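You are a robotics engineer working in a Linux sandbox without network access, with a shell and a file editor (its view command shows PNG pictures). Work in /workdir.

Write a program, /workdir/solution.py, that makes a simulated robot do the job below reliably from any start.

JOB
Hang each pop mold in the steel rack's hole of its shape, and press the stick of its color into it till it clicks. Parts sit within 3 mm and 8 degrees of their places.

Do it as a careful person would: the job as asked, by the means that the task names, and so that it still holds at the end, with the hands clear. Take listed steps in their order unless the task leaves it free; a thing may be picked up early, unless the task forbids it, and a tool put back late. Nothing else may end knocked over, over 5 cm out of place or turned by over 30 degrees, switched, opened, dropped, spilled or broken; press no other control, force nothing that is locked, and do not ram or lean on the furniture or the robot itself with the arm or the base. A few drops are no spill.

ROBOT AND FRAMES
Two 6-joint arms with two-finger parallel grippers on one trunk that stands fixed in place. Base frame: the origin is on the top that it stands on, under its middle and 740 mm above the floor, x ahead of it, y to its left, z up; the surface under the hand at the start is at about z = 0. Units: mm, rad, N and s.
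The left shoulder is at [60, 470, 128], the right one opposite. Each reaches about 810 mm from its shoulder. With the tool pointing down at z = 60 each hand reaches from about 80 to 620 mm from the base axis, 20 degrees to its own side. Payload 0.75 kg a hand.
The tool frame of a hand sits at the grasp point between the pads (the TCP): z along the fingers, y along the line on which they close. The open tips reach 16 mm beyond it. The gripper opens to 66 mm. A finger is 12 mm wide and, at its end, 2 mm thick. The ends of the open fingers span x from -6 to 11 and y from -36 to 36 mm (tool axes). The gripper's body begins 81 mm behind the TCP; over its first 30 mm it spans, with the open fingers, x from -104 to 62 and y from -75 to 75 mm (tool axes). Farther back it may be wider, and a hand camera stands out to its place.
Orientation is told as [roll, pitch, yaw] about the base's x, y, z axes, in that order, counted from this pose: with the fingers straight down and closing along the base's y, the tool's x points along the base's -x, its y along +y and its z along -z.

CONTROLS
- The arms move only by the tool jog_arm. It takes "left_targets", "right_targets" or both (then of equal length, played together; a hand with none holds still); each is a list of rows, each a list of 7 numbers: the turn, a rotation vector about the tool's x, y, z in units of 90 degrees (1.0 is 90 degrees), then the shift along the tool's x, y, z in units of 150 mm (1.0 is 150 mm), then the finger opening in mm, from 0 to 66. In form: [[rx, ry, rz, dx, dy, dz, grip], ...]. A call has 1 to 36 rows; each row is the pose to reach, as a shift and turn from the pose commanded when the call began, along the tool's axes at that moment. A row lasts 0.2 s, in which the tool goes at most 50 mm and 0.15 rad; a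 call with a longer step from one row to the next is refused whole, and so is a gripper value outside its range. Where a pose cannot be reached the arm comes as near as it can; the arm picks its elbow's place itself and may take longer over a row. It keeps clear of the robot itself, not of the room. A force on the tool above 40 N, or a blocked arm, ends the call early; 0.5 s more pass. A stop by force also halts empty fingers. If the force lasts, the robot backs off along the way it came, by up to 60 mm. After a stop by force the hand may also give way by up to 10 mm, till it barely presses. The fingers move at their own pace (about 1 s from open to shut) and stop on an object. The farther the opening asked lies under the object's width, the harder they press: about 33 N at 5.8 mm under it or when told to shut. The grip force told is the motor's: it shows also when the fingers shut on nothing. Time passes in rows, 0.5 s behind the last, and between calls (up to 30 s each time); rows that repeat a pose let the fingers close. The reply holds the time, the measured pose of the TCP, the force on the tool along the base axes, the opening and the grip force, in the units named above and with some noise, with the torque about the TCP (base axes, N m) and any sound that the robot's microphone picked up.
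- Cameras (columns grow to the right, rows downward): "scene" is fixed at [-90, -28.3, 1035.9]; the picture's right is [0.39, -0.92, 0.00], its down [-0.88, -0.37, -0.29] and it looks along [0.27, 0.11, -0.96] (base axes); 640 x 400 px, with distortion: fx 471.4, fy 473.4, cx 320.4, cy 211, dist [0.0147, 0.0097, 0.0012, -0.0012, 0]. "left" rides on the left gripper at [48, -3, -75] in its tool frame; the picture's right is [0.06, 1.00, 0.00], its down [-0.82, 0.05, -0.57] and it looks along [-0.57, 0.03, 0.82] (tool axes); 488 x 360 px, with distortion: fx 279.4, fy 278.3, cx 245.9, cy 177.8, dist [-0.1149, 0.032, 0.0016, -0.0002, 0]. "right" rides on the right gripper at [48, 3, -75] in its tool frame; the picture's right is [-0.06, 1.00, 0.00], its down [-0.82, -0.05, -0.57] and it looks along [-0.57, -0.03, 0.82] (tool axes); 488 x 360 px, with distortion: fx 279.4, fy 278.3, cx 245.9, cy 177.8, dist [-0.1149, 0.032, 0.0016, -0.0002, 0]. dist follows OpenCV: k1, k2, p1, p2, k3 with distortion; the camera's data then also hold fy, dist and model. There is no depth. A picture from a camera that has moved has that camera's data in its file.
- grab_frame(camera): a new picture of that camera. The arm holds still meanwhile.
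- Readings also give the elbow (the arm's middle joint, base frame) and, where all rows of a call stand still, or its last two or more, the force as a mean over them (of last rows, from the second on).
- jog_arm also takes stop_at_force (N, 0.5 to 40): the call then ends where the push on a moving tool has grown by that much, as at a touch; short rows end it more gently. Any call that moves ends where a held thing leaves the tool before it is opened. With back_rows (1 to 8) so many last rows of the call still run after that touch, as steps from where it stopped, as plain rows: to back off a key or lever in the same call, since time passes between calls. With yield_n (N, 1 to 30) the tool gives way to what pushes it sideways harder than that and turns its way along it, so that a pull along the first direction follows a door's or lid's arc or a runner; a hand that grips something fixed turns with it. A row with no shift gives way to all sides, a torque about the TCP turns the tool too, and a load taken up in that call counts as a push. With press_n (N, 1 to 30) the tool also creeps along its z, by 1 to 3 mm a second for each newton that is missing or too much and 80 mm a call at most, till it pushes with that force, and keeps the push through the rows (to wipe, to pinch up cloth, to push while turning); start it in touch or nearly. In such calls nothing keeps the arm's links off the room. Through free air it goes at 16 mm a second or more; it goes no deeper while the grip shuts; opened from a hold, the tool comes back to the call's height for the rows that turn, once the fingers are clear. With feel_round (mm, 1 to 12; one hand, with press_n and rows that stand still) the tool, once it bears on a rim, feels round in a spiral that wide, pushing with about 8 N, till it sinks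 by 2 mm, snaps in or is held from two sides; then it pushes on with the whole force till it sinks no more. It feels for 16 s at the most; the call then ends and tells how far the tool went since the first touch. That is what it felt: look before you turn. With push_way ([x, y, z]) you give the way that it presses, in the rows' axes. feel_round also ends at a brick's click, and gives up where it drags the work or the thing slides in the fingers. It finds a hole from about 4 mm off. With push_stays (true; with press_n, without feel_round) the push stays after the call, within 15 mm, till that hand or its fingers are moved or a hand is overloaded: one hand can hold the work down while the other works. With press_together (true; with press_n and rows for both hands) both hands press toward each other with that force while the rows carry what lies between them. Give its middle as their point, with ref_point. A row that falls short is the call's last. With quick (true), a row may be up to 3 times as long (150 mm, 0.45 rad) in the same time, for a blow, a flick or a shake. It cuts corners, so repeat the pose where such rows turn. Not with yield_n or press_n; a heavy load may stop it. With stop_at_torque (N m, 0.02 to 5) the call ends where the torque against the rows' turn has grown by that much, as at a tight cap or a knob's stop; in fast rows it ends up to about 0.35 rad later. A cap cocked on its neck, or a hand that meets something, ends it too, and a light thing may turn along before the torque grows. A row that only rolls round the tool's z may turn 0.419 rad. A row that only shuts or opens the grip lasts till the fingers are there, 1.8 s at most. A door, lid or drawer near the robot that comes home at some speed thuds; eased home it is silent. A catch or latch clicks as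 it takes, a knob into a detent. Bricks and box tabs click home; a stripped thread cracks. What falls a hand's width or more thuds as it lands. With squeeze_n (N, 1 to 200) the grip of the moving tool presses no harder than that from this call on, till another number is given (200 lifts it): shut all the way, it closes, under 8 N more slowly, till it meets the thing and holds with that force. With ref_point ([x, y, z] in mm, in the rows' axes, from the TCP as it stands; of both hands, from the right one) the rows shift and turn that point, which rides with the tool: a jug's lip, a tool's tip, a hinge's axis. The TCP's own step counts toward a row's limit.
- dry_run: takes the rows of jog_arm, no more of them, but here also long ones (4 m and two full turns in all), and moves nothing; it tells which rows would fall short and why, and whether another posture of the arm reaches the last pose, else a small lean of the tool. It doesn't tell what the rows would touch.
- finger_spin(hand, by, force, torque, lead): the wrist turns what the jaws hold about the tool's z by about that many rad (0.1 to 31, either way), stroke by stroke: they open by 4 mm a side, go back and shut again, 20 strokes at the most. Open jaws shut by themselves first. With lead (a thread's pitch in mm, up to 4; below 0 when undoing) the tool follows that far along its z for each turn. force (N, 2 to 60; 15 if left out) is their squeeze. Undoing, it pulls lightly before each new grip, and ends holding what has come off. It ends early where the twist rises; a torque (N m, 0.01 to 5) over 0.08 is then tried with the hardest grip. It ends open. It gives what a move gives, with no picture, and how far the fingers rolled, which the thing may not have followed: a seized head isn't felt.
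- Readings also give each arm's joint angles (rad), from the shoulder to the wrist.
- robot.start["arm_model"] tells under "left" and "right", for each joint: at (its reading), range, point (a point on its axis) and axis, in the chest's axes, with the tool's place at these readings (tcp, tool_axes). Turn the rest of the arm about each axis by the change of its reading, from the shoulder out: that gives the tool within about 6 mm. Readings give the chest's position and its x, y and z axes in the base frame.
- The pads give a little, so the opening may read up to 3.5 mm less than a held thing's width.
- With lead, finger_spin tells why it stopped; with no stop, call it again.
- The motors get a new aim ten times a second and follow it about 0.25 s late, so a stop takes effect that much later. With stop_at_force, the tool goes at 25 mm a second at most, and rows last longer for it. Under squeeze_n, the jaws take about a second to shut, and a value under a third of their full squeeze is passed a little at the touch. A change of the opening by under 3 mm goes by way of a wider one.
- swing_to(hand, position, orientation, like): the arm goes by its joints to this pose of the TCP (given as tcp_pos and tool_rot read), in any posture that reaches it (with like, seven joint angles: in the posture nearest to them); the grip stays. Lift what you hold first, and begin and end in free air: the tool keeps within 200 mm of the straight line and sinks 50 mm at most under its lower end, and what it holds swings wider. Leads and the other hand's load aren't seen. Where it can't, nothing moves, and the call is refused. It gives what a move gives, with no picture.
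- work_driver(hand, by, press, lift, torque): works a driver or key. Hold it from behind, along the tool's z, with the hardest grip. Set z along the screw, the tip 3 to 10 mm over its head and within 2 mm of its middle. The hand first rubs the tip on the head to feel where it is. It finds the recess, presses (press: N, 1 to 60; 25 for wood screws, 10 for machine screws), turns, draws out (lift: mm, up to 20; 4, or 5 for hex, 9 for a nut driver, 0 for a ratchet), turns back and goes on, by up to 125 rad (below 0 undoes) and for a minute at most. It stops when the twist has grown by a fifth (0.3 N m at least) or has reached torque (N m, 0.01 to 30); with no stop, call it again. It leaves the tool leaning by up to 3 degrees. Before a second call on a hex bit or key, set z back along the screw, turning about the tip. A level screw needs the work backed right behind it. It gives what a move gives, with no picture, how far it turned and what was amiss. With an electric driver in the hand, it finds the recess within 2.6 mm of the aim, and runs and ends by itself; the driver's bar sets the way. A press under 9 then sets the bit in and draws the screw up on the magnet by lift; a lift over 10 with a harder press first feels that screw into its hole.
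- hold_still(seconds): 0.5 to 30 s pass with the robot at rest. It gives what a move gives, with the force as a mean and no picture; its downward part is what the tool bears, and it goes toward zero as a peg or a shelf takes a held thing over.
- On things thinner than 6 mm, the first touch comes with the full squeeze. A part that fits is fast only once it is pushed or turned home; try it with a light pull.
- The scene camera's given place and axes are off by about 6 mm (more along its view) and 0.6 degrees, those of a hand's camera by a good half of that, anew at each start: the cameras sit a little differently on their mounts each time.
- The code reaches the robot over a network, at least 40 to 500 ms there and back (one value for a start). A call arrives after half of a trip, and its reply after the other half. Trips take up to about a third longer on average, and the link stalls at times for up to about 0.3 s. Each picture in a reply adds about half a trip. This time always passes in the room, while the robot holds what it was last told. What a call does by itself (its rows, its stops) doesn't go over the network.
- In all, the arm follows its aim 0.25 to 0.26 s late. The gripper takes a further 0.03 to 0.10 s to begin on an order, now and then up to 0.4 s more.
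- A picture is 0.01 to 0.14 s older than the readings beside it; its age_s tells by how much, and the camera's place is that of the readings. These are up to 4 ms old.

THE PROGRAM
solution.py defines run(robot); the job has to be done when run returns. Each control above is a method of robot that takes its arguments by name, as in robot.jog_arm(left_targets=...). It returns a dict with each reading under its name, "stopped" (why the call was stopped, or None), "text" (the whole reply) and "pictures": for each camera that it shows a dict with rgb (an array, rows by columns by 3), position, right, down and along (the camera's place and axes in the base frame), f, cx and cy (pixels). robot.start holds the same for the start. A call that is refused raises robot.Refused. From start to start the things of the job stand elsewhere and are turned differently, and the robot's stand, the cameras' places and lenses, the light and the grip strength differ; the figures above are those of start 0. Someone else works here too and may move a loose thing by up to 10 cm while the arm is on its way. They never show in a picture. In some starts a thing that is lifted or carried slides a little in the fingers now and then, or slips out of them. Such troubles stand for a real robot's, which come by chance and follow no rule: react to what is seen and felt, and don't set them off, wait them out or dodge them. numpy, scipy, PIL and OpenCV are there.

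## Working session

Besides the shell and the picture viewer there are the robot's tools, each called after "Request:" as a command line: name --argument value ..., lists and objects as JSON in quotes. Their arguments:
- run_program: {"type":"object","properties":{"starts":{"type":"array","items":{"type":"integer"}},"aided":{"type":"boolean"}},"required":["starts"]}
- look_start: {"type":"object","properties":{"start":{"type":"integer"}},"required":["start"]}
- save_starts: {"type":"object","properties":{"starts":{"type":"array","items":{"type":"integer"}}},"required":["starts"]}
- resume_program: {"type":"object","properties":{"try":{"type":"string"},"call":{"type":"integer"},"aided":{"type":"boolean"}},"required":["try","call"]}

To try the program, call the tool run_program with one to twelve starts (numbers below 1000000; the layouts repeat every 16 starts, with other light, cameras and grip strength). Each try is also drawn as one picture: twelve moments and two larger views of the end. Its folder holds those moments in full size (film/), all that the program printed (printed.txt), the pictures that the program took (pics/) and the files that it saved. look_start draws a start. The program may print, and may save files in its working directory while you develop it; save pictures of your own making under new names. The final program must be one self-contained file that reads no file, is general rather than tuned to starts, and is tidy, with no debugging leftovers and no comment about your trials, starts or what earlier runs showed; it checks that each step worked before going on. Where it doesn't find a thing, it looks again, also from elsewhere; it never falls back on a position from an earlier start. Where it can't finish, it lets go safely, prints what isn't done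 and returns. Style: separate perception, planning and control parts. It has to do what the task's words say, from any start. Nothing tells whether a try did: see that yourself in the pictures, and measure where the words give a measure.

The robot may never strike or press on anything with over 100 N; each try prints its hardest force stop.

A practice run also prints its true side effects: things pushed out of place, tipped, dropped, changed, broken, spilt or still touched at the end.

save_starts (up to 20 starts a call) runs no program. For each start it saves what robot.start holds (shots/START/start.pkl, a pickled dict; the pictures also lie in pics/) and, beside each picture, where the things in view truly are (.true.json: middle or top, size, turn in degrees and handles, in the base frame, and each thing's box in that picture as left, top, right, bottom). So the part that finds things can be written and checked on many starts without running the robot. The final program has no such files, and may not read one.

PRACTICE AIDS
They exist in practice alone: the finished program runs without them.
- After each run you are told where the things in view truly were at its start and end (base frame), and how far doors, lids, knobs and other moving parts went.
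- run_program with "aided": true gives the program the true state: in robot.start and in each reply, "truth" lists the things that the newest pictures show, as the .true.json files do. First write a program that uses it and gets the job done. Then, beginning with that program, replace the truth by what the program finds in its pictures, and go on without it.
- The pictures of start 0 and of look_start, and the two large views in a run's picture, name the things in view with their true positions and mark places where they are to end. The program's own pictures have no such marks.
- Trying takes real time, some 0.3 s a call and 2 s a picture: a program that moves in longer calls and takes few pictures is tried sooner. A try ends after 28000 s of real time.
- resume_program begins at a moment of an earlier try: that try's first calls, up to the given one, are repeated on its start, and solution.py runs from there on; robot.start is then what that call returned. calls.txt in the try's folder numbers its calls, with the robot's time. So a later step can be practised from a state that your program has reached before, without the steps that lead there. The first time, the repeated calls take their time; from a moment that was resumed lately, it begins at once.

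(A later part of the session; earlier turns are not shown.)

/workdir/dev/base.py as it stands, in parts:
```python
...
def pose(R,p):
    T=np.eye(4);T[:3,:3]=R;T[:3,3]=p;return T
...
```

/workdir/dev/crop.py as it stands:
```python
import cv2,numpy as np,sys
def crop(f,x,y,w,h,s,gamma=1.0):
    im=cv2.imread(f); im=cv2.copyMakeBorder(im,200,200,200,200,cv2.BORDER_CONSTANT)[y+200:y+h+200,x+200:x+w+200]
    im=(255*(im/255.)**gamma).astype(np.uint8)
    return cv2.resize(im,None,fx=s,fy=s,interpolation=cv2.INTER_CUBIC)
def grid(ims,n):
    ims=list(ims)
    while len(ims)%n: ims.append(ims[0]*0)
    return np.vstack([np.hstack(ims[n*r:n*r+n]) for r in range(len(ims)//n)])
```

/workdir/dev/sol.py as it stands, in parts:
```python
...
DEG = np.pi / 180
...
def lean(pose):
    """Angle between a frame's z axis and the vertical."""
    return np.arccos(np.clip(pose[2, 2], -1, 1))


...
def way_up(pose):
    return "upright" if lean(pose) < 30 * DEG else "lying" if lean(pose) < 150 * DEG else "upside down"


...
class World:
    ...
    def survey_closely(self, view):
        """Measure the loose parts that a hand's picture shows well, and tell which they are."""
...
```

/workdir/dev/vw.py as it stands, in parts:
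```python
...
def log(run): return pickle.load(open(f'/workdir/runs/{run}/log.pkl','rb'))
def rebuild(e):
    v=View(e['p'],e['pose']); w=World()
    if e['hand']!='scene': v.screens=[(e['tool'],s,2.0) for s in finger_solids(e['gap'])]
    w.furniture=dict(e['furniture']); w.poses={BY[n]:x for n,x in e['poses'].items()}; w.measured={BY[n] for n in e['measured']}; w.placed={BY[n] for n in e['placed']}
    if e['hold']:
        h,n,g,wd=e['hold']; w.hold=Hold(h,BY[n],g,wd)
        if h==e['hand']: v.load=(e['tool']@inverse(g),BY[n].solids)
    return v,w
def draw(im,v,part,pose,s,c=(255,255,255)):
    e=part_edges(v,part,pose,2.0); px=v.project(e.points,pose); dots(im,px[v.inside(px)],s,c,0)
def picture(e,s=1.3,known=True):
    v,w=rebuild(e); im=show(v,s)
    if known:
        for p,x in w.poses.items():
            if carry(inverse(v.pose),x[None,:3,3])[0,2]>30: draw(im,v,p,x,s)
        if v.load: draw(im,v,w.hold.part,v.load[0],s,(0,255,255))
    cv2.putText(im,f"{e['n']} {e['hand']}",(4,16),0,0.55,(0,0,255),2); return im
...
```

View /workdir/view/a.png

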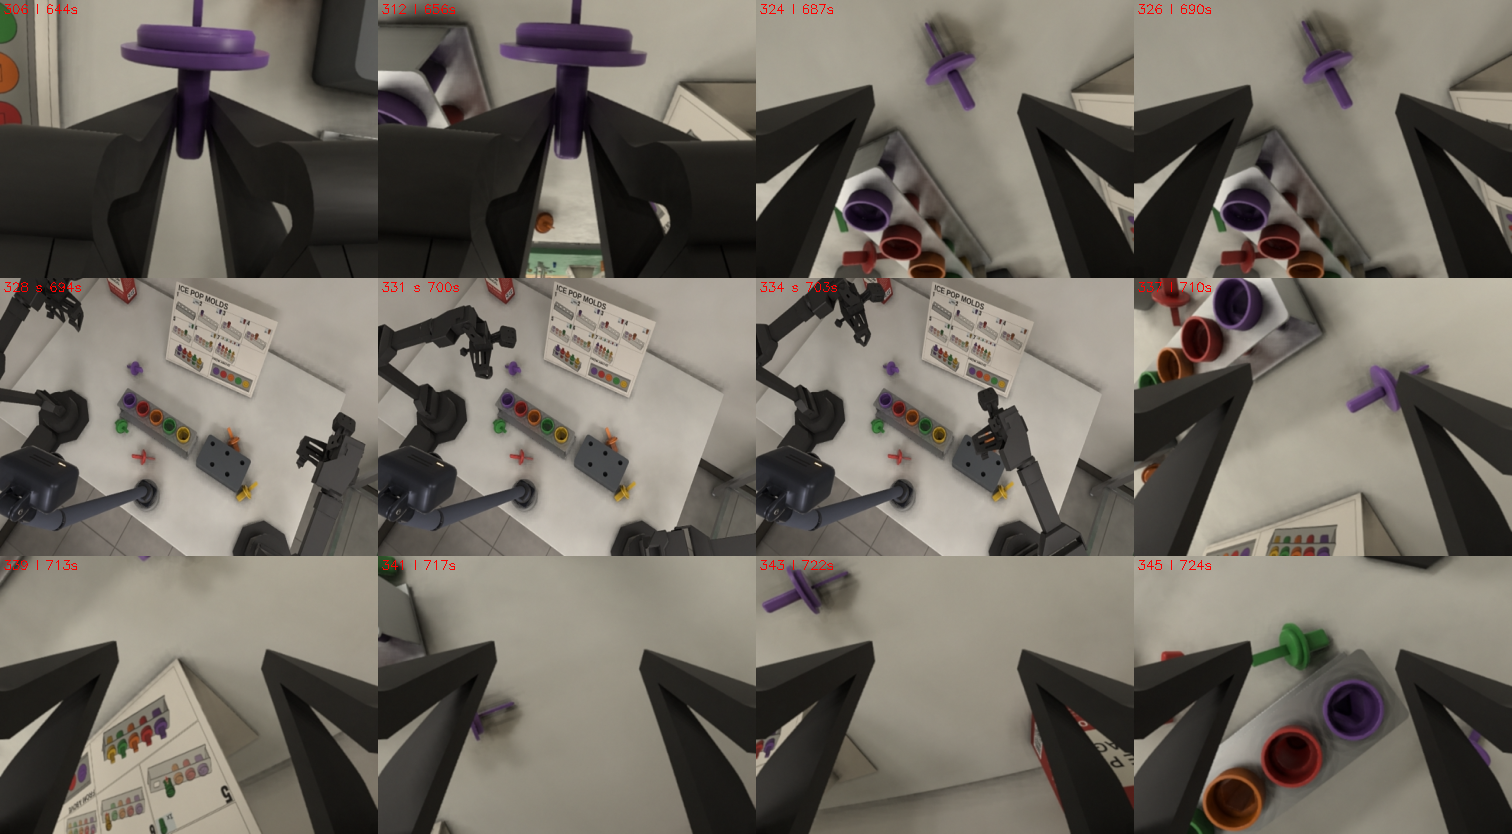

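View /workdir/runs/024_start3000/film.png

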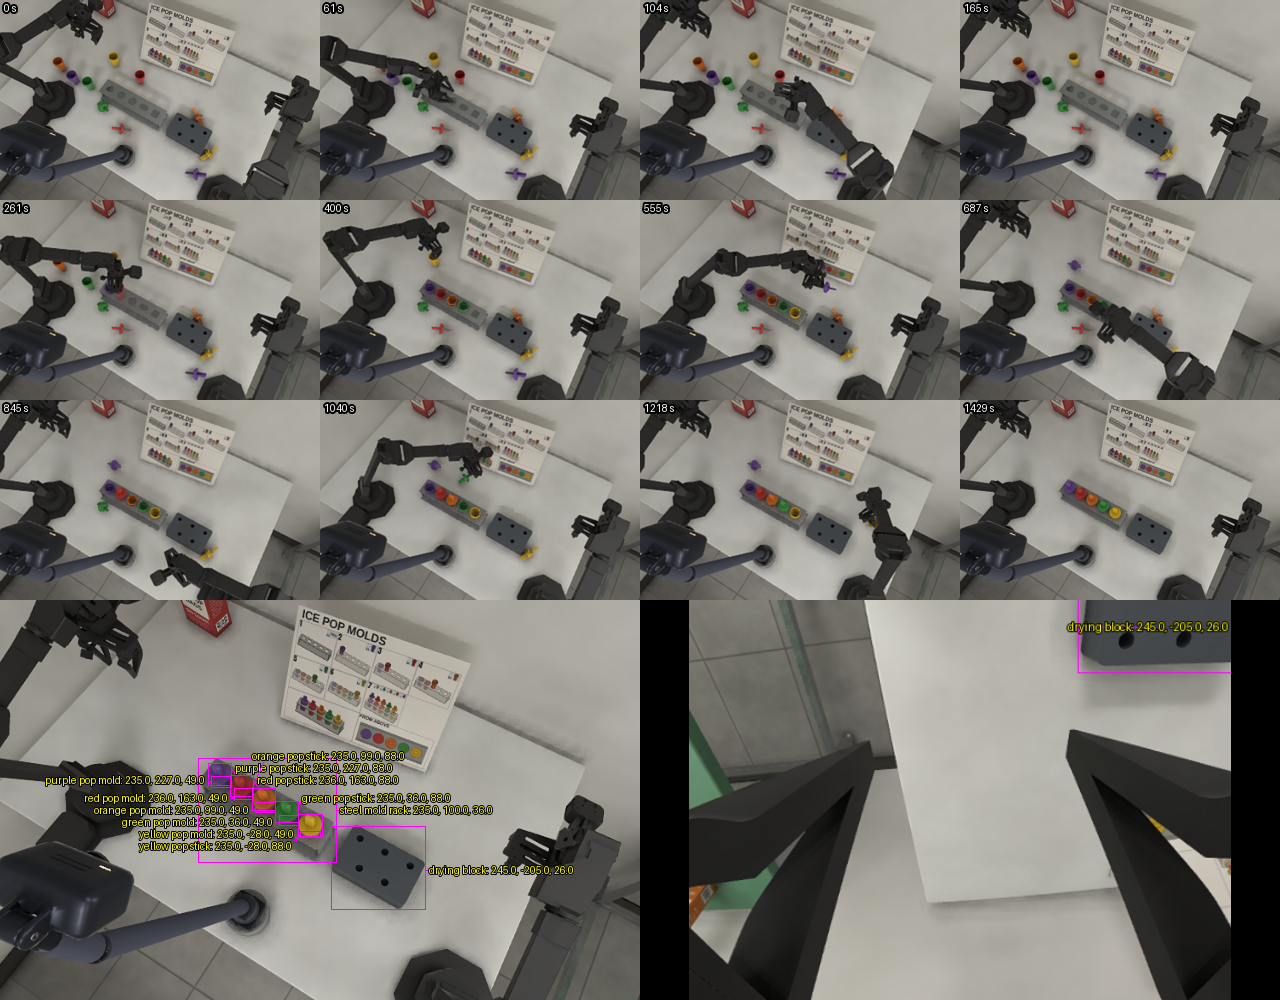

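Request:
run_program --starts '[3000,3007,3008]' --aided true

```text
start 3000: the program ran to its end; ended at 2844 s after 1285 calls; force stops 0; side effects: none; picture: runs/025_start3000/film.png
truly, at the start (base frame, mm): steel mold rack middle [235.0, 100.0, 36.0], turned -90.0 degrees; red pop mold middle [371.0, 143.0, 41.0], turned -69.0 degrees; yellow pop mold middle [392.0, 317.0, 41.0], turned -94.0 degrees; green pop mold middle [209.0, 348.0, 41.0], turned 125.0 degrees; purple pop mold middle [198.0, 436.0, 41.0], turned -8.0 degrees; orange pop mold middle [226.0, 545.0, 41.0], turned 142.0 degrees; red pop stick middle [102.0, 81.0, 24.0], turned 68.0 degrees; yellow pop stick middle [210.0, -331.0, 27.0], turned -117.0 degrees; green pop stick middle [149.0, 221.0, 27.0], turned -12.0 degrees; purple pop stick middle [97.0, -318.0, 24.0], turned -3.0 degrees; orange pop stick middle [339.0, -203.0, 27.0], turned -32.0 degrees; drying block middle [245.0, -205.0, 26.0], turned -90.0 degrees
truly, at the end (base frame, mm): steel mold rack middle [289.0, 76.0, 36.0], turned -86.0 degrees; red pop mold middle [284.0, 139.0, 49.0], turned -96.0 degrees; yellow pop mold middle [297.0, -51.0, 49.0], turned -177.0 degrees; green pop mold middle [293.0, 11.0, 49.0], turned 93.0 degrees; purple pop mold middle [281.0, 203.0, 49.0], turned -87.0 degrees; orange pop mold middle [226.0, 545.0, 41.0], turned 142.0 degrees; red pop stick middle [284.0, 139.0, 88.0], turned -86.0 degrees; yellow pop stick middle [297.0, -51.0, 88.0], turned 93.0 degrees; green pop stick middle [293.0, 11.0, 88.0], turned -87.0 degrees; purple pop stick middle [281.0, 203.0, 88.0], turned 94.0 degrees; orange pop stick middle [338.0, -230.0, 27.0], turned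 -34.0 degrees; drying block middle [245.0, -205.0, 26.0], turned -90.0 degrees
Not done: the orange mold was not seen in its place (the orange mold was not found).
Not done: the orange stick was not seen in its place.

start 3007: the program ran to its end; ended at 1732 s after 871 calls; force stops 0; side effects: none; picture: runs/025_start3007/film.png
truly, at the start (base frame, mm): steel mold rack middle [227.0, -17.0, 36.0], turned -90.0 degrees; red pop mold middle [60.0, 255.0, 41.0], turned 83.0 degrees; yellow pop mold middle [261.0, 217.0, 41.0], turned 102.0 degrees; green pop mold middle [346.0, 325.0, 41.0], turned 56.0 degrees; purple pop mold middle [354.0, 160.0, 41.0], turned 151.0 degrees; orange pop mold middle [240.0, 511.0, 41.0], turned -119.0 degrees; red pop stick middle [430.0, -190.0, 27.0], turned 154.0 degrees; yellow pop stick middle [282.0, -465.0, 27.0], turned 106.0 degrees; green pop stick middle [410.0, -34.0, 27.0], turned 82.0 degrees; purple pop stick middle [153.0, -143.0, 27.0], turned -154.0 degrees; orange pop stick middle [456.0, -85.0, 27.0], turned 80.0 degrees; drying block middle [245.0, -305.0, 26.0], turned -90.0 degrees; ice pop leaflet middle [599.0, -86.0, 133.0], turned -103.0 degrees
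truly, at the end (base frame, mm): steel mold rack middle [227.0, -17.0, 36.0], turned -90.0 degrees; red pop mold middle [227.0, 47.0, 49.0], turned 96.0 degrees; yellow pop mold middle [228.0, -145.0, 49.0], turned -90.0 degrees; green pop mold middle [227.0, -80.0, 49.0], turned 90.0 degrees; purple pop mold middle [227.0, 110.0, 49.0], turned -88.0 degrees; orange pop mold middle [227.0, -16.0, 49.0], turned 150.0 degrees; red pop stick middle [227.0, 47.0, 88.0], turned -89.0 degrees; yellow pop stick middle [228.0, -145.0, 88.0], turned 90.0 degrees; green pop stick middle [227.0, -80.0, 88.0], turned 90.0 degrees; purple pop stick middle [227.0, 110.0, 88.0], turned 90.0 degrees; orange pop stick middle [227.0, -16.0, 88.0], turned 90.0 degrees; drying block middle [245.0, -305.0, 26.0], turned -90.0 degrees

start 3008: the program ran to its end; ended at 1272 s after 681 calls; force stops 0; side effects: none; picture: runs/025_start3008/film.png
truly, at the start (base frame, mm): steel mold rack middle [196.0, 82.0, 36.0], turned 65.0 degrees; red pop mold middle [129.0, 326.0, 41.0], turned -3.0 degrees; yellow pop mold middle [392.0, 152.0, 41.0], turned 146.0 degrees; green pop mold middle [394.0, 310.0, 41.0], turned -98.0 degrees; purple pop mold middle [228.0, 348.0, 41.0], turned -17.0 degrees; orange pop mold middle [227.0, 449.0, 41.0], turned -73.0 degrees; red pop stick middle [283.0, 20.0, 27.0], turned -70.0 degrees; yellow pop stick middle [16.0, -225.0, 27.0], turned -41.0 degrees; green pop stick middle [424.0, -165.0, 27.0], turned -8.0 degrees; purple pop stick middle [140.0, -215.0, 27.0], turned -55.0 degrees; orange pop stick middle [356.0, -143.0, 27.0], turned -137.0 degrees; ice pop leaflet middle [549.0, 77.0, 133.0], turned -88.0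 degrees; drying block middle [245.0, -255.0, 26.0], turned -90.0 degrees
truly, at the end (base frame, mm): steel mold rack middle [196.0, 82.0, 36.0], turned 65.0 degrees; red pop mold middle [169.0, 24.0, 49.0], turned -13.0 degrees; yellow pop mold middle [251.0, 199.0, 49.0], turned 156.0 degrees; green pop mold middle [223.0, 140.0, 49.0], turned -115.0 degrees; purple pop mold middle [142.0, -33.0, 49.0], turned -55.0 degrees; orange pop mold middle [196.0, 82.0, 49.0], turned -115.0 degrees; red pop stick middle [169.0, 24.0, 88.0], turned 66.0 degrees; yellow pop stick middle [251.0, 199.0, 88.0], turned -115.0 degrees; green pop stick middle [223.0, 140.0, 88.0], turned -115.0 degrees; purple pop stick middle [142.0, -33.0, 88.0], turned 65.0 degrees; orange pop stick middle [196.0, 82.0, 88.0], turned 62.0 degrees; drying block middle [245.0, -255.0, 26.0], turned -90.0 degrees
```

```bash
cd /workdir; grep -v -E "adv|hold |last look|pre-press|eased|gripped" runs/025_start3000/say.txt | cut -c1-260 | head -90
```

```text
5 cal left 255 0.94 [ -0.8  -2.4  -0.5   1.9 -17.4   4.8]
8 cal left 182 0.91 [-0.2  0.6  0.2 -1.5  0.4 -1.5]
11 cal left 148 0.92 [ 0.2 -0.2 -0.1 -0.3 -0.3 -0.2]
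13 cal left 162 0.93 [ 0.5  0.1  0.  -0.1 -0.9 -0.1]
15 cal left 149 0.87 [ 0.7  0.2  0.2 -0.1  0.  -0. ]
19 cal left 73 0.62 [-1.4  3.7  5.3 22.9 51.   5.7]
21 cal left 125 0.96 [ 0.9 -0.1  3.5 23.8 53.4  0.2]
24 cal left 138 0.89 [ 0.3  0.1  0.1 -0.1  0.5 -0.2]
24 calibrated [289.4  80.9  72. ] [ 0.  -0.1  0.1 -1.8  0.8  1.6 -0.1  0.3  0.2 -0.5  1.7  5.  -0.1  0.  -0.  -0.   0.   0.2]
29 cal right 192 0.91 [ 0.3  1.3 -2.1  0.3 -2.2  1. ]
31 cal right 160 0.93 [ 0.9  0.2  0.3 -1.3 -1.   1.2]
34 cal right 138 0.84 [ 0.4 -0.4  0.2  2.   0.5 -1.4]
38 cal right 125 0.93 [-0.2  0.3  0.2  0.4 -1.4 -0. ]
41 cal right 142 0.89 [ 0.1 -0.1 -0.1 -0.3  0.1  0.5]
44 cal right 127 0.87 [ 0.1  0.3 -0.3 -0.   0.1  0.5]
47 cal right 111 0.91 [-0.3  0.4  0.3 -0.1 -1.2  0.8]
47 calibrated [284.   77.1  72. ] [-0.1 -0.   0.2  0.9  0.4 -1.6 -0.1  0.3  0.2 -2.5  0.6 -3.4  0.  -0.1 -0.   0.1  0.4  0.1]
50 room {'rack': array([284. ,  77.1]), 'block': array([ 242.2, -203.5]), 'leaflet': array([517.2,   6.7]), 'carton': array([613.8, 528.4])} [-11.8   5.7   0. ] {'purple mold': (array([192.9, 437.7,  82. ]), 0), 'purple stick': (array([  95.4, -319.5,   26.6])
52 found purple mold left [194.9 436.8  82.8] 0
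54 pick purple mold left slant 0 tilt 0 50.0 to [275.9 204.8  90. ] 0 True
66 put purple mold [275.9 204.8  90. ] True
68   home seen True [276.5 204.4  90.3]
83 seated purple mold left [0.5 0.7 0.  0.8]
85 found red mold left [366.4 143.4  83.9] 0
87 pick red mold left slant 0 tilt 0 50.0 to [280.5 140.5  90.3] 0 True
101 put red mold [280.5 140.5  90.3] True
103   home seen True [279.3 140.6  90.5]
118 seated red mold left [0.2 0.6 0.  4.7]
130 not found orange mold [ 309.4 -209.1   82. ]
166 not found orange mold [ 304.9 -131.3   82. ]
205 found orange mold right [ 322.8 -206.6   -9.3] 176
207 pick orange mold right slant 57 tilt 125 34.0 to [ 490.  -330.    27.3] 82 False
209 SETBACK orange mold Setback('the orange mold is not where it was')
220 not found orange mold [ 322.8 -206.6   -9.3]
260 not found orange mold [ 333.2 -286.4   27.3]
291 SETBACK orange mold Impasse('the orange mold was not found')
293 found green mold left [205.4 348.4  83.6] 0
295 pick green mold left slant 0 tilt 0 50.0 to [287.3  12.8  90.5] 0 True
308 put green mold [287.3  12.8  90.5] True
310   home seen True [287.4  12.8  91. ]
335 seated green mold left [0.6 0.3 0.  1.3]
337 found yellow mold left [388.2 316.6  83.1] 0
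339 pick yellow mold left slant 14 tilt 14 50.0 to [291.3 -51.1  91. ] 0 True
353 put yellow mold [291.3 -51.1  91. ] True
355   home seen True [291.1 -51.1  91. ]
375 seated yellow mold left [1.1 0.8 0.  2.1]
450 not found orange mold [ 299.8 -255.8   27.3]
450 SETBACK orange mold Impasse('the orange mold was not found')
454 found purple stick right [  94.7 -319.    25.3] 67
455 dry right hand would fall short: row 15, 16 (row 15: the arm would meet the robot's body; short by 27.0 mm and 0.0 rad; no clear posture reaches the last pose from here; it d
457 dry right hand would fall short: row 16 (row 16: the arm would meet the robot's body; short by 4.0 mm and 0.0 rad; no clear posture reaches the last pose from here; it does w
460 dry right hand would fall short: row 27 (row 27: the arm would meet the robot's body; short by 4.0 mm and 0.0 rad; no clear posture reaches the last pose from here; it does w
464 pick purple stick right slant 17 tilt 84 12.6 to [  70.  -225.    24.8] 68 False
477 put purple stick [  40.  -180.    23.9] False
480 lay down purple stick [  70.  -225.    23.9]
491 SETBACK purple stick Setback('the purple stick sat askew in the fingers')
493 found purple stick right [  75.8 -233.2   25. ] 112
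495 pick purple stick right slant 16 tilt 96 12.6 to [ 430.  -135.    24.8] 68 False
514 put purple stick [ 430.  -135.    24.8] False
529 found purple stick right [ 425.1 -133.2   23.2] 67
531 pick purple stick left slant 47 tilt 20 12.6 to [276.4 204.   91.8] 0 True
551 put purple stick [276.4 204.   91.8] True
553   home seen True [275.8 204.9  91.4]
562 HEARD/STOP snap None
562   press 8 False [ 1.  -1.8 -0.4] [-0.7, -0.3, 11.0] snap None
568 seated purple stick left [1.6 1.9 0.  0.5]
570 found red stick left [96.6 85.  23.5] 67
572 pick red stick left slant 47 tilt 20 12.6 to [280.2 140.5  91.7] 0 True
590 put red stick [280.2 140.5  91.7] True
593   home seen True [278.5 140.8  91.5]
610 HEARD/STOP snap None
610   press 8 False [ 1.7 -0.8 -0.9] [-1.7, 4.5, 10.1] snap None
616 seated red stick left [5.2 4.  0.  2.6]
618 found green stick left [145.4 223.2  25.1] 117
620 pick green stick left slant 21 tilt 96 21.6 to [250.  345.   23.9] 63 False
636 put green stick [250.  345.   23.9] False
648 found green stick left [251.1 345.1  24.2] 63
650 pick green stick left slant 43 tilt 20 21.6 to [287.   13.2  91.4] 0 True
668 put green stick [287.   13.2  91.4] True
670   home seen True [286.6  13.7  91.2]
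690 HEARD/STOP snap None
690   press 8 False [ 1.4 -1.1 -0.5] [0.7, -2.9, 11.0] snap None
696 seated green stick left [2.  0.8 0.1 0.2]
699 found yellow stick right [ 204.4 -329.    26.4] 116
701 pick yellow stick right slant 0 tilt 116 11.8 to [ 430.  -135.    25.8] 116 False
716 put yellow stick [ 430.  -135.    25.8] False
729 found yellow stick right [ 429.8 -135.    26. ] 117
731 pick yellow stick right slant 21 tilt 96 21.6 to [ 385.  -360.    23.9] 63 False
747 put yellow stick [  40.  -165.    23.9] False
760 found yellow stick right [  40.5 -164.    22.9] 63
```

```bash
cd /workdir; awk '$1<260' runs/025_start3007/say.txt | cut -c1-200 | head -110
```

```text
6 cal right 237 0.93 [ 0.4 -0.9 -0.7 15.1 -6.  -2.1]
9 cal right 190 0.93 [ 0.7 -1.1  0.3  3.9 -1.2 -3. ]
12 cal right 123 0.92 [ 0.8  0.4 -0.4  1.1  0.2 -0.5]
15 cal right 140 0.91 [ 0.6 -0.2  0.1 -0.8 -0.2  0.1]
18 cal right 136 0.9 [ 0.2 -0.2 -0.2  0.5  0.5  0.4]
21 cal right 118 0.93 [ 0.5 -0.1 -0.1  0.8  0.2  0.6]
23 cal right 117 0.92 [-0.5 -0.1 -0.1  0.2 -0.  -0.2]
23 calibrated [230.6 -15.8  72. ] [ 0.  -0.  -0.4  0.9 -0.8 -0.9  0.2  0.2  0.3 -1.6  1.  -0.3  0.1  0.2  0.  -0.  -0.  -0.1]
27 cal left 220 0.94 [  0.1  -2.3  -0.8  16.9 -15.2  -1.5]
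30 cal left 181 0.94 [ 1.6  0.3  0.3 -1.2  1.5 -2.5]
33 cal left 156 0.91 [ 0.8  0.2  0.  -0.4 -0.3 -0.5]
37 cal left 145 0.93 [ 0.5  0.2 -0.1  0.4  0.2  0.2]
40 cal left 144 0.93 [ 0.5  0.1  0.1 -0.  -0.1  0.3]
43 cal left 162 0.89 [ 0.6  0.1 -0.1  0.3 -0.2 -0.2]
45 cal left 126 0.93 [ 0.6  0.  -0.  -0.1  0.2  0.5]
45 calibrated [225.8 -14.3  72. ] [-0.3 -0.1 -0.1 -1.5  2.3  0.   0.  -0.   0.3  2.5  3.4  8.4 -0.2  0.3  0.   0.2  0.1 -0.1]
48 room {'rack': array([225.8, -14.3]), 'block': array([ 250.8, -300.6]), 'leaflet': array([526.6, -59.2]), 'carton': array([662.2, 492. ])} [-13.6  -9.1   0. ] {'purple mold': (array([435.4, 244.7,  
50 found purple mold left [350.3 164.5  79.7] 3
52 pick purple mold left slant 3 tilt 0 50.0 to [223.8 113.7  90. ] 0 True
54   last look [-1.8 -2.8  3.8  0.7 -0.3  3.7]
58     adv -0.09 [-1.4  0.3  0. ] 1.59
61     adv 0.32 [0.1 0.1 0.6] 0.43
63   gripped 49.3
65   hold 49.3 [-0.4  2.7  1.2 -0.6 -0.1  1.5]
66 put purple mold [223.8 113.7  90. ] True
68   home seen True [224.1 113.8  90.2]
70   hold 49.3 [ 0.6  0.  -0.   0.  -0.1  0.1]
74     adv 6.59 [ 1.2 -2.7  6.4] 4.62
75 SETBACK purple mold Setback('the purple mold met something on its way down')
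77   hold 49.3 [-0.1  0.   1.1 -0.2 -0.1 -0.1]
78 put purple mold [224.1 113.8  90.2] True
80   home seen True [224.3 114.   90.3]
82   hold 49.3 [ 0.3 -0.  -0.1 -0.   0.  -0. ]
90     adv 6.11 [ 1.3 -2.5  6. ] 4.37
91 SETBACK purple mold Setback('the purple mold met something on its way down')
93   hold 49.3 [-0.2  0.3 -0.1 -0.4  0.   0.4]
93 lay down purple mold [ 70. 135.  82.]
96     adv -0.4 [-0.   0.3 -0.4] 0.27
97     adv 1.06 [0.1 0.3 1.1] 0.65
98     adv -0.6 [-0.1 -0.2 -0.6] 0.44
102 found purple mold left [ 70.3 137.5  82.8] 0
104 pick purple mold left slant 0 tilt 0 50.0 to [224.3 114.   90.3] 0 True
106   last look [ 0.  -0.  -0.7 -0.2 -0.   0.2]
109     adv -0.12 [ 0.1  1.3 -0.1] 1.22
113     adv 1.23 [ 0.   0.  -0.1] 0.55
115   gripped 49.1
117   hold 49.1 [ 0.4 -1.   0.1 -0.2 -0.   0.7]
118 put purple mold [224.3 114.   90.3] True
120   home seen True [224.  113.6  90.1]
122   hold 49.1 [-0.4 -0.8  0.9  0.  -0.2  0.4]
125     adv 7.15 [ 0.9 -1.9  7.3] 4.47
126 SETBACK purple mold Setback('the purple mold met something on its way down')
128   hold 49.1 [ 0.1  0.5 -0.8 -0.1  0.   0. ]
129 put purple mold [224.  113.6  90.1] True
131   home seen True [224.2 113.8  90.3]
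133   hold 49.1 [ 0.4 -0.3 -0.4  0.   0.   0.2]
136     adv 6.23 [ 1.1 -2.5  6. ] 4.31
137 SETBACK purple mold Setback('the purple mold met something on its way down')
139   hold 49.1 [-0.1  1.1 -0.  -0.3  0.   0.1]
139 lay down purple mold [ 70. 135.  82.]
142     adv -0.15 [-0.5 -1.3 -0.1] 1.6
143     adv -0.58 [ 0.5  1.3 -0.5] 1.54
144     adv -0.2 [ 0.4 -0.4 -0.2] 0.58
148 found purple mold left [ 70.7 137.1  82.7] 0
150 pick purple mold left slant 0 tilt 0 50.0 to [224.2 113.8  90.3] 0 True
152   last look [-0.1 -0.  -2.7  0.1 -0.2  0.3]
158     adv 1.38 [ 1.   0.6 -1.1] 1.47
160     adv 0.29 [0.6 0.  0.2] 0.66
162   gripped 48.6
164   hold 48.6 [-0.3 -0.7  2.5  0.6 -0.2  1. ]
165 put purple mold [224.2 113.8  90.3] True
167   home seen True [224.3 113.9  90.2]
169   hold 48.6 [ 0.1 -0.2 -0.9 -0.1 -0.1  0.2]
174     adv 5.51 [-0.4 -2.2  5.3] 3.58
175 SETBACK purple mold Setback('the purple mold met something on its way down')
177   hold 48.6 [-0.1  0.4 -0.4 -0.  -0.  -0.1]
178 put purple mold [224.3 113.9  90.2] True
180   home seen True [224.3 113.5  90.3]
183   hold 48.6 [-0.  -0.4 -0.4 -0.1  0.   0.1]
191     adv 5.25 [-0.2 -1.8  4.9] 3.07
192 SETBACK purple mold Setback('the purple mold met something on its way down')
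194   hold 48.5 [ 0.2  0.   1.   0.2  0.  -0.4]
194 lay down purple mold [ 70. 135.  82.]
197     adv 0.69 [0.5 0.5 0.8] 0.84
199     adv -1.0 [-0.6 -0.7 -0.9] 1.08
200     adv 1.64 [0.2 0.7 1.7] 1.03
204 found purple mold left [ 69.9 135.7  83. ] 0
206 pick purple mold left slant 0 tilt 0 50.0 to [224.3 113.5  90.3] 0 True
208   last look [ 0.   0.   0.5 -0.4  0.2 -0.1]
212     adv 0.41 [0.9 0.4 0.5] 1.13
214     adv -0.17 [0.2 0.2 0.2] 0.45
216   gripped 49.0
218   hold 49.0 [-0.5 -1.2  0.9  0.2 -0.3  0.9]
219 put purple mold [224.3 113.5  90.3] True
221   home seen True [224.  113.7  90.1]
223   hold 49.0 [ 0.7 -0.6  1.7 -0.   0.   0.3]
227     adv 6.32 [ 1.5 -2.   6.2] 4.36
228 SETBACK purple mold Setback('the purple mold met something on its way down')
230   hold 49.0 [ 0.6  0.4  0.6 -0.5  0.1  0.6]
230 lay down purple mold [475. 270.  82.]
234     adv 0.49 [ 0.7 -0.4  0.6] 0.97
236     adv 1.38 [ 0.5 -0.  -1.7] 1.08
238     adv 1.67 [-0.6  0.3 -0.8] 0.96
242 found red mold left [ 55.6 255.   82. ] 0
244 pick red mold left slant 0 tilt 0 50.0 to [225.   49.7  90.1] 0 True
246   last look [-0.2 -0.   0.8 -0.3  0.4  1. ]
249     adv 0.13 [-0.3  0.2  0.1] 0.43
250     adv -0.94 [ 0.5 -0.5 -0.9] 0.94
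252   gripped 48.8
254   hold 48.8 [-0.2 -0.4 -1.3  0.  -0.1 -0.3]
```

```bash
cd /workdir/dev; cat off.py | head -30; grep -E "^50 room" ../runs/025_start3000/say.txt | cut -c150-900; cat > a1.py <<'E'
from vw import *
d=log('025_start3000'); S=[e for e in d['views'] if e['hand']=='scene']; print([e['n'] for e in S])
ims=[picture(e,1.15) for e in S if e['n']>45][:4]
cv2.imwrite('/workdir/view/a.png',grid(ims,2))
E
python3 a1.py; sed -n 1,140p ../src/c_perception.py
```

```text
# offline helpers: calibrate a logged run with the program's own classes
import sys,pickle,time; sys.path.insert(0,'/workdir/dev')
from sol import *
from crop import grid
np.set_printoptions(precision=2,suppress=True,linewidth=200)
def readpose(r,h):
    a=r[h+'_tool_rot']; return shift(*r[h+'_tcp_pos'])@turn_z(a[2])@turn_y(a[1])@turn_x(a[0])@DOWN
def load(run):
    L=pickle.load(open(f'/workdir/runs/{run}/log.pkl','rb')); st=L[0][2]; out=[]; last=None; truth={}
    for n,k,r,c in L:
        if 'left_tcp_pos' in r: last=r
        for t in r.get('truth',[]): truth[t['name']]=t
        if n=='grab_frame': out.append(dict(h=k['camera'],p=r['pictures'][k['camera']],r=last))
    return st,out,truth
def mkcal(st):
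    arms={h:Kinematics(st['arm_model'][h],np.array(st['chest position'])) for h in HANDS}
    seats={h:inverse(readpose(st,h))@View(st['pictures'][h]).told for h in HANDS}
    for h in HANDS: seats[h][:3,3]=[48,-3*arms[h].side,-74.6]
    cal=Calibration(arms,seats)
    for h in HANDS:
        v=View(st['pictures'][h]); f=fit_fingers(v,v.pose@inverse(seats[h]),st[h+'_finger_gap']); cal.add_fingers(h,v.pose,f)
    cal.solve(); return cal
def mkview(cal,it):
    h=it['h']; v=View(it['p'])
    if h=='scene': return v
    v.q=np.array(it['r'][h+'_joint angles'])[Kinematics.JOINTS]; v.read=v.told@inverse(cal.seats[h])
    v.tool=cal.tool(h,v.q,v.read); v.pose=v.tool@cal.seat(h); v.screens=[(v.tool,s,1.5) for s in finger_solids(it['r'][h+'_finger_gap'])]
    return v
def show(v,s=1):
    im=np.clip(v.rgb[...,::-1]**0.8*190,0,255).astype(np.uint8); return cv2.resize(im,None,fx=s,fy=s,interpolation=cv2.INTER_CUBIC)
 5.7   0. ] {'purple mold': (array([192.9, 437.7,  82. ]), 0), 'purple stick': (array([  95.4, -319.5,   26.6]), 110), 'red mold': (array([367.9, 145.8,  82. ]), 0), 'red stick': (array([97.3, 83.3, 26.6]), 110), 'orange mold': (array([221. , 546.1,  82. ]), 0), 'orange stick': (array([ 336.3, -201.2,   25.8]), 116), 'green mold': (array([203.3, 348.2,  82. ]), 0), 'green stick': (array([145.2, 223.7,  25.8]), 116), 'yellow mold': (array([389.5, 320.2,  82. ]), 0), 'yellow stick': (array([ 205.2, -328.7,   25.8]), 116)}
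[3, 49, 50, 120, 134, 137, 223, 226, 229, 377, 380, 383, 815, 829, 832, 912, 915, 918, 986, 999, 1002, 1098, 1101, 1104, 1141, 1144, 1147, 1211, 1214, 1217, 1285]


# =====================================================================================
# Perception: one picture
# =====================================================================================

class View:
    """A picture, its lens, and the best known pose of its camera."""

    NEUTRAL, DARK = -1, -2

    def __init__(self, picture, pose=None):
        self.focal = np.array([picture["f"], picture.get("fy", picture["f"])], float)
        self.centre = np.array([picture["cx"], picture["cy"]], float)
        self.warp = np.array(picture.get("dist", np.zeros(5)), float)
        self.told = np.eye(4)
        self.told[:3] = np.array([picture[key] for key in ("right", "down", "along", "position")]).T
        self.told[:3, :3] = Rotation.from_matrix(self.told[:3, :3]).as_matrix()
        self.pose = self.told if pose is None else pose
        self.screens = []        # (pose, solid, margin) of the robot's own parts in sight
        self.load = None         # (pose, solids) of the part that the hand holds

        rgb = cv2.GaussianBlur(picture["rgb"].astype(np.float32), (0, 0), 0.6)
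        self.size = np.array(rgb.shape[1::-1])
        high, low = rgb.max(2), rgb.min(2)
        pale = (high - low < 0.3 * high) & (high > 60) & (high < 250)
        white = np.percentile(rgb[pale], 70, axis=0) if pale.sum() > 500 else np.full(3, 170.0)
        tint = np.median(rgb[pale] / rgb[pale].mean(1, keepdims=True), axis=0) if pale.sum() > 500 else np.ones(3)
        self.rgb = (rgb / (tint * white.mean())).astype(np.float32)      # the table is about 1
        self.grey = np.log(self.rgb.mean(2) + 0.06)
        hue, saturation, value = cv2.split(cv2.cvtColor(self.rgb, cv2.COLOR_RGB2HSV))
        off = np.stack([np.abs((hue - HUES[colour] + 180) % 360 - 180) for colour in COLOURS])
        coloured = (saturation > 0.27) & (saturation * value > 0.07) & (off.min(0) < 35)
        self.labels = np.where(coloured, off.argmin(0), np.where(value < 0.5, self.DARK, self.NEUTRAL))
        self.dark = (self.labels == self.DARK).astype(np.float32)

    def moved_to(self, pose):
        """The same camera, hand and load at another pose, to work out what it would see."""
        twin, change = copy.copy(self), pose @ inverse(self.pose)
        twin.pose = pose
        twin.screens = [(change @ place, solid, margin) for place, solid, margin in self.screens]
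        twin.load = self.load and (change @ self.load[0], self.load[1])
        return twin

    def mask(self, colour):
        return self.labels == COLOURS.index(colour)

    def pixels(self, local):
        """Pixels of points given in the camera's frame."""
        depth = np.maximum(local[..., 2], 1.0)
        x, y = np.clip(local[..., 0] / depth, -2.5, 2.5), np.clip(local[..., 1] / depth, -2.5, 2.5)
        k1, k2, p1, p2, k3 = self.warp
        r2 = x * x + y * y
        gain = 1 + r2 * (k1 + r2 * (k2 + r2 * k3))
        return np.stack([x * gain + 2 * p1 * x * y + p2 * (r2 + 2 * x * x),
                         y * gain + p1 * (r2 + 2 * y * y) + 2 * p2 * x * y], -1) * self.focal + self.centre

    def project(self, points, frame=np.eye(4)):
        return self.pixels(carry(inverse(self.pose) @ frame, points))

    def inside(self, pixels, border=2):
        return ((pixels >= border) & (pixels <= self.size - 1 - border)).all(-1)

    def at_height(self, pixel, z):
        """The point at that height which a pixel shows, or None above the horizon."""
        matrix = np.array([[self.focal[0], 0, self.centre[0]], [0, self.focal[1], self.centre[1]], [0, 0, 1]])
        flat = cv2.undistortPoints(np.array([[pixel]], float), matrix, self.warp)[0, 0]
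        ray = self.pose[:3, :3] @ np.r_[flat, 1]
        return self.pose[:3, 3] + ray * (z - self.pose[2, 3]) / ray[2] if ray[2] < -0.1 else None

    def unscreened(self, points, frame, screens=()):
        """Which points of a frame are in the picture and behind none of the screening solids."""
        world = carry(frame, points)
        local = carry(inverse(self.pose), world)
        free = (local[:, 2] > 20) & self.inside(self.pixels(local), 3)
        held = [(self.load[0], solid, 3.0) for solid in self.load[1]] if self.load else []
        for pose, solid, margin in [*self.screens, *held, *screens]:
            back = inverse(pose)
            free &= ~solid.blocks((back @ self.pose)[:3, 3], carry(back, world), margin)
        return free

    def paint(self, canvas, pose, solids, origin=(0, 0), scale=1.0):
        """Fill the silhouettes of convex solids."""
        for solid in solids:
            pixels = (self.project(solid.corners, pose) - origin + 0.5) * scale - 0.5
            hull = cv2.convexHull(np.round(np.clip(pixels, -2000, 2000) * 16).astype(np.int32))
            cv2.fillConvexPoly(canvas, hull, 1, cv2.LINE_8, 4)
        return canvas


def sample(image, pixels):
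    pixels = pixels.astype(np.float32)
    return cv2.remap(image, pixels[..., 0], pixels[..., 1], cv2.INTER_LINEAR, borderMode=cv2.BORDER_REPLICATE)


# =====================================================================================
# Perception: fitting a model's edges to a picture
# =====================================================================================

@dataclass
class Edges:
    """Points on a model's edges. An outline has the thing's colour to one side only."""
    points: np.ndarray
    tangents: np.ndarray
    outline: np.ndarray

    @classmethod
    def along(cls, corners, spacing, outline=False):
        """Evenly spread points along a closed line, kept clear of its corners."""
        sides = np.roll(corners, -1, 0) - corners
        lengths = np.linalg.norm(sides, axis=1)
        counts = np.maximum(np.round(lengths / spacing), lengths > 0.3 * spacing).astype(int)
        side = np.repeat(np.arange(len(corners)), counts)
        share = (np.concatenate([np.arange(count) for count in counts]) + 0.75) / (counts[side] + 0.5)
        return cls(corners[side] + sides[side] * share[:, None], unit(sides[side]), np.full(len(side), outline))

    @classmethod
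    def join(cls, groups):
        return cls(*(np.concatenate([getattr(group, key) for group in groups])
                     for key in ("points", "tangents", "outline")))

    def __getitem__(self, chosen):
        return Edges(self.points[chosen], self.tangents[chosen], self.outline[chosen])

    def __len__(self):
        return len(self.points)

    def in_picture(self, view, pose):
        """Their pixels and their normals in the picture."""
        pixels = view.project(self.points, pose)
        along = unit(view.project(self.points + 0.3 * self.tangents, pose) - pixels)
        return pixels, np.stack([along[..., 1], -along[..., 0]], -1)


@dataclass
class Fit:
    pose: np.ndarray
    support: float = 0.0         # how many edge points the picture confirms
    count: int = 0               # how many should be in sight
    information: np.ndarray = field(default_factory=lambda: np.zeros((6, 6)))
```

View /workdir/view/a.png

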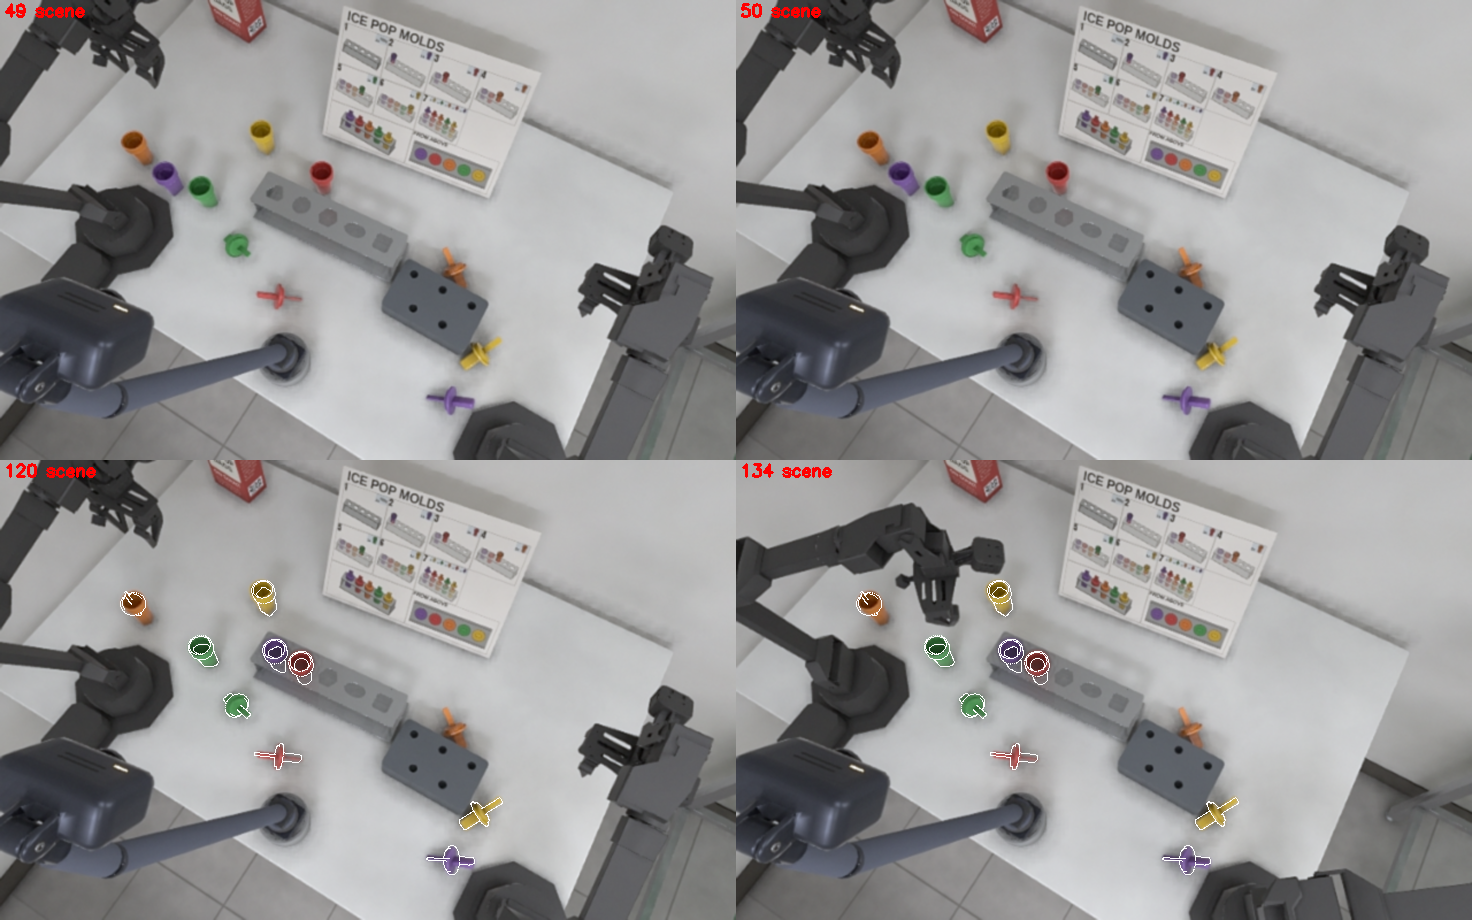

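```bash
cd /workdir/dev; cat > a2.py <<'E'
from vw import *
import sol
d=log('025_start3000'); V=d['views']; prev=None; ims=[]
_r=sol.refine_guesses
def spy(view,part,guesses,screens=()):
    f=_r(view,part,guesses,screens)
    if part.colour=='orange': print('    ',part.name,way_up(guesses[0]),len(guesses),f.pose[:3,3].round(),round(lean(f.pose)/DEG),round(f.support),round(f.quality,2),round(f.share,2))
    return f
sol.refine_guesses=spy
for e,nx in zip(V,V[1:]):
    if e['n']>135: break
    k=lambda e:{n:(e['poses'][n][:3,3].round().tolist(),round(lean(e['poses'][n])/DEG),n in e['measured']) for n in e['poses'] if 'orange' in n}
    if k(e)!=k(nx):
        print(e['n'],e['hand'],k(nx))
        if e['hand']!='scene':
            v,w=rebuild(e); seen=w.survey_closely(v); im=picture(e,1.2,False)
            for p in seen: draw(im,v,p,w.poses[p],1.2)
            ims.append(im)
cv2.imwrite('/workdir/view/a.png',grid(ims[:4],2))
E
python3 a2.py
```

```text
50 scene {'orange mold': ([221.0, 546.0, 82.0], 0, False), 'orange stick': ([336.0, -201.0, 26.0], 116, False)}
52 left {'orange stick': ([223.0, 564.0, 50.0], 170, True)}
     orange mold lying 2 [216. 571.  27.] 80 28 0.48 0.38
     orange mold upright 1 [222. 545.  83.] 0 80 0.78 0.42
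     orange mold upside down 1 [229. 555.   1.] 171 13 0.26 0.51
     orange stick lying 4 [224. 574.  31.] 118 32 0.51 0.46
     orange stick upside down 1 [223. 564.  50.] 170 38 0.6 0.49
120 scene {'orange stick': ([223.0, 564.0, 50.0], 170, True), 'orange mold': ([309.0, -209.0, 82.0], 0, False)}
130 left {'orange stick': ([223.0, 564.0, 50.0], 170, True)}
     orange mold lying 2 [ 299. -220.   15.] 84 32 0.25 0.86
     orange mold upright 1 [ 319. -192.   79.] 0 70 0.3 1.0
     orange mold upside down 1 [ 334. -215.  -28.] 174 35 0.36 0.93
```

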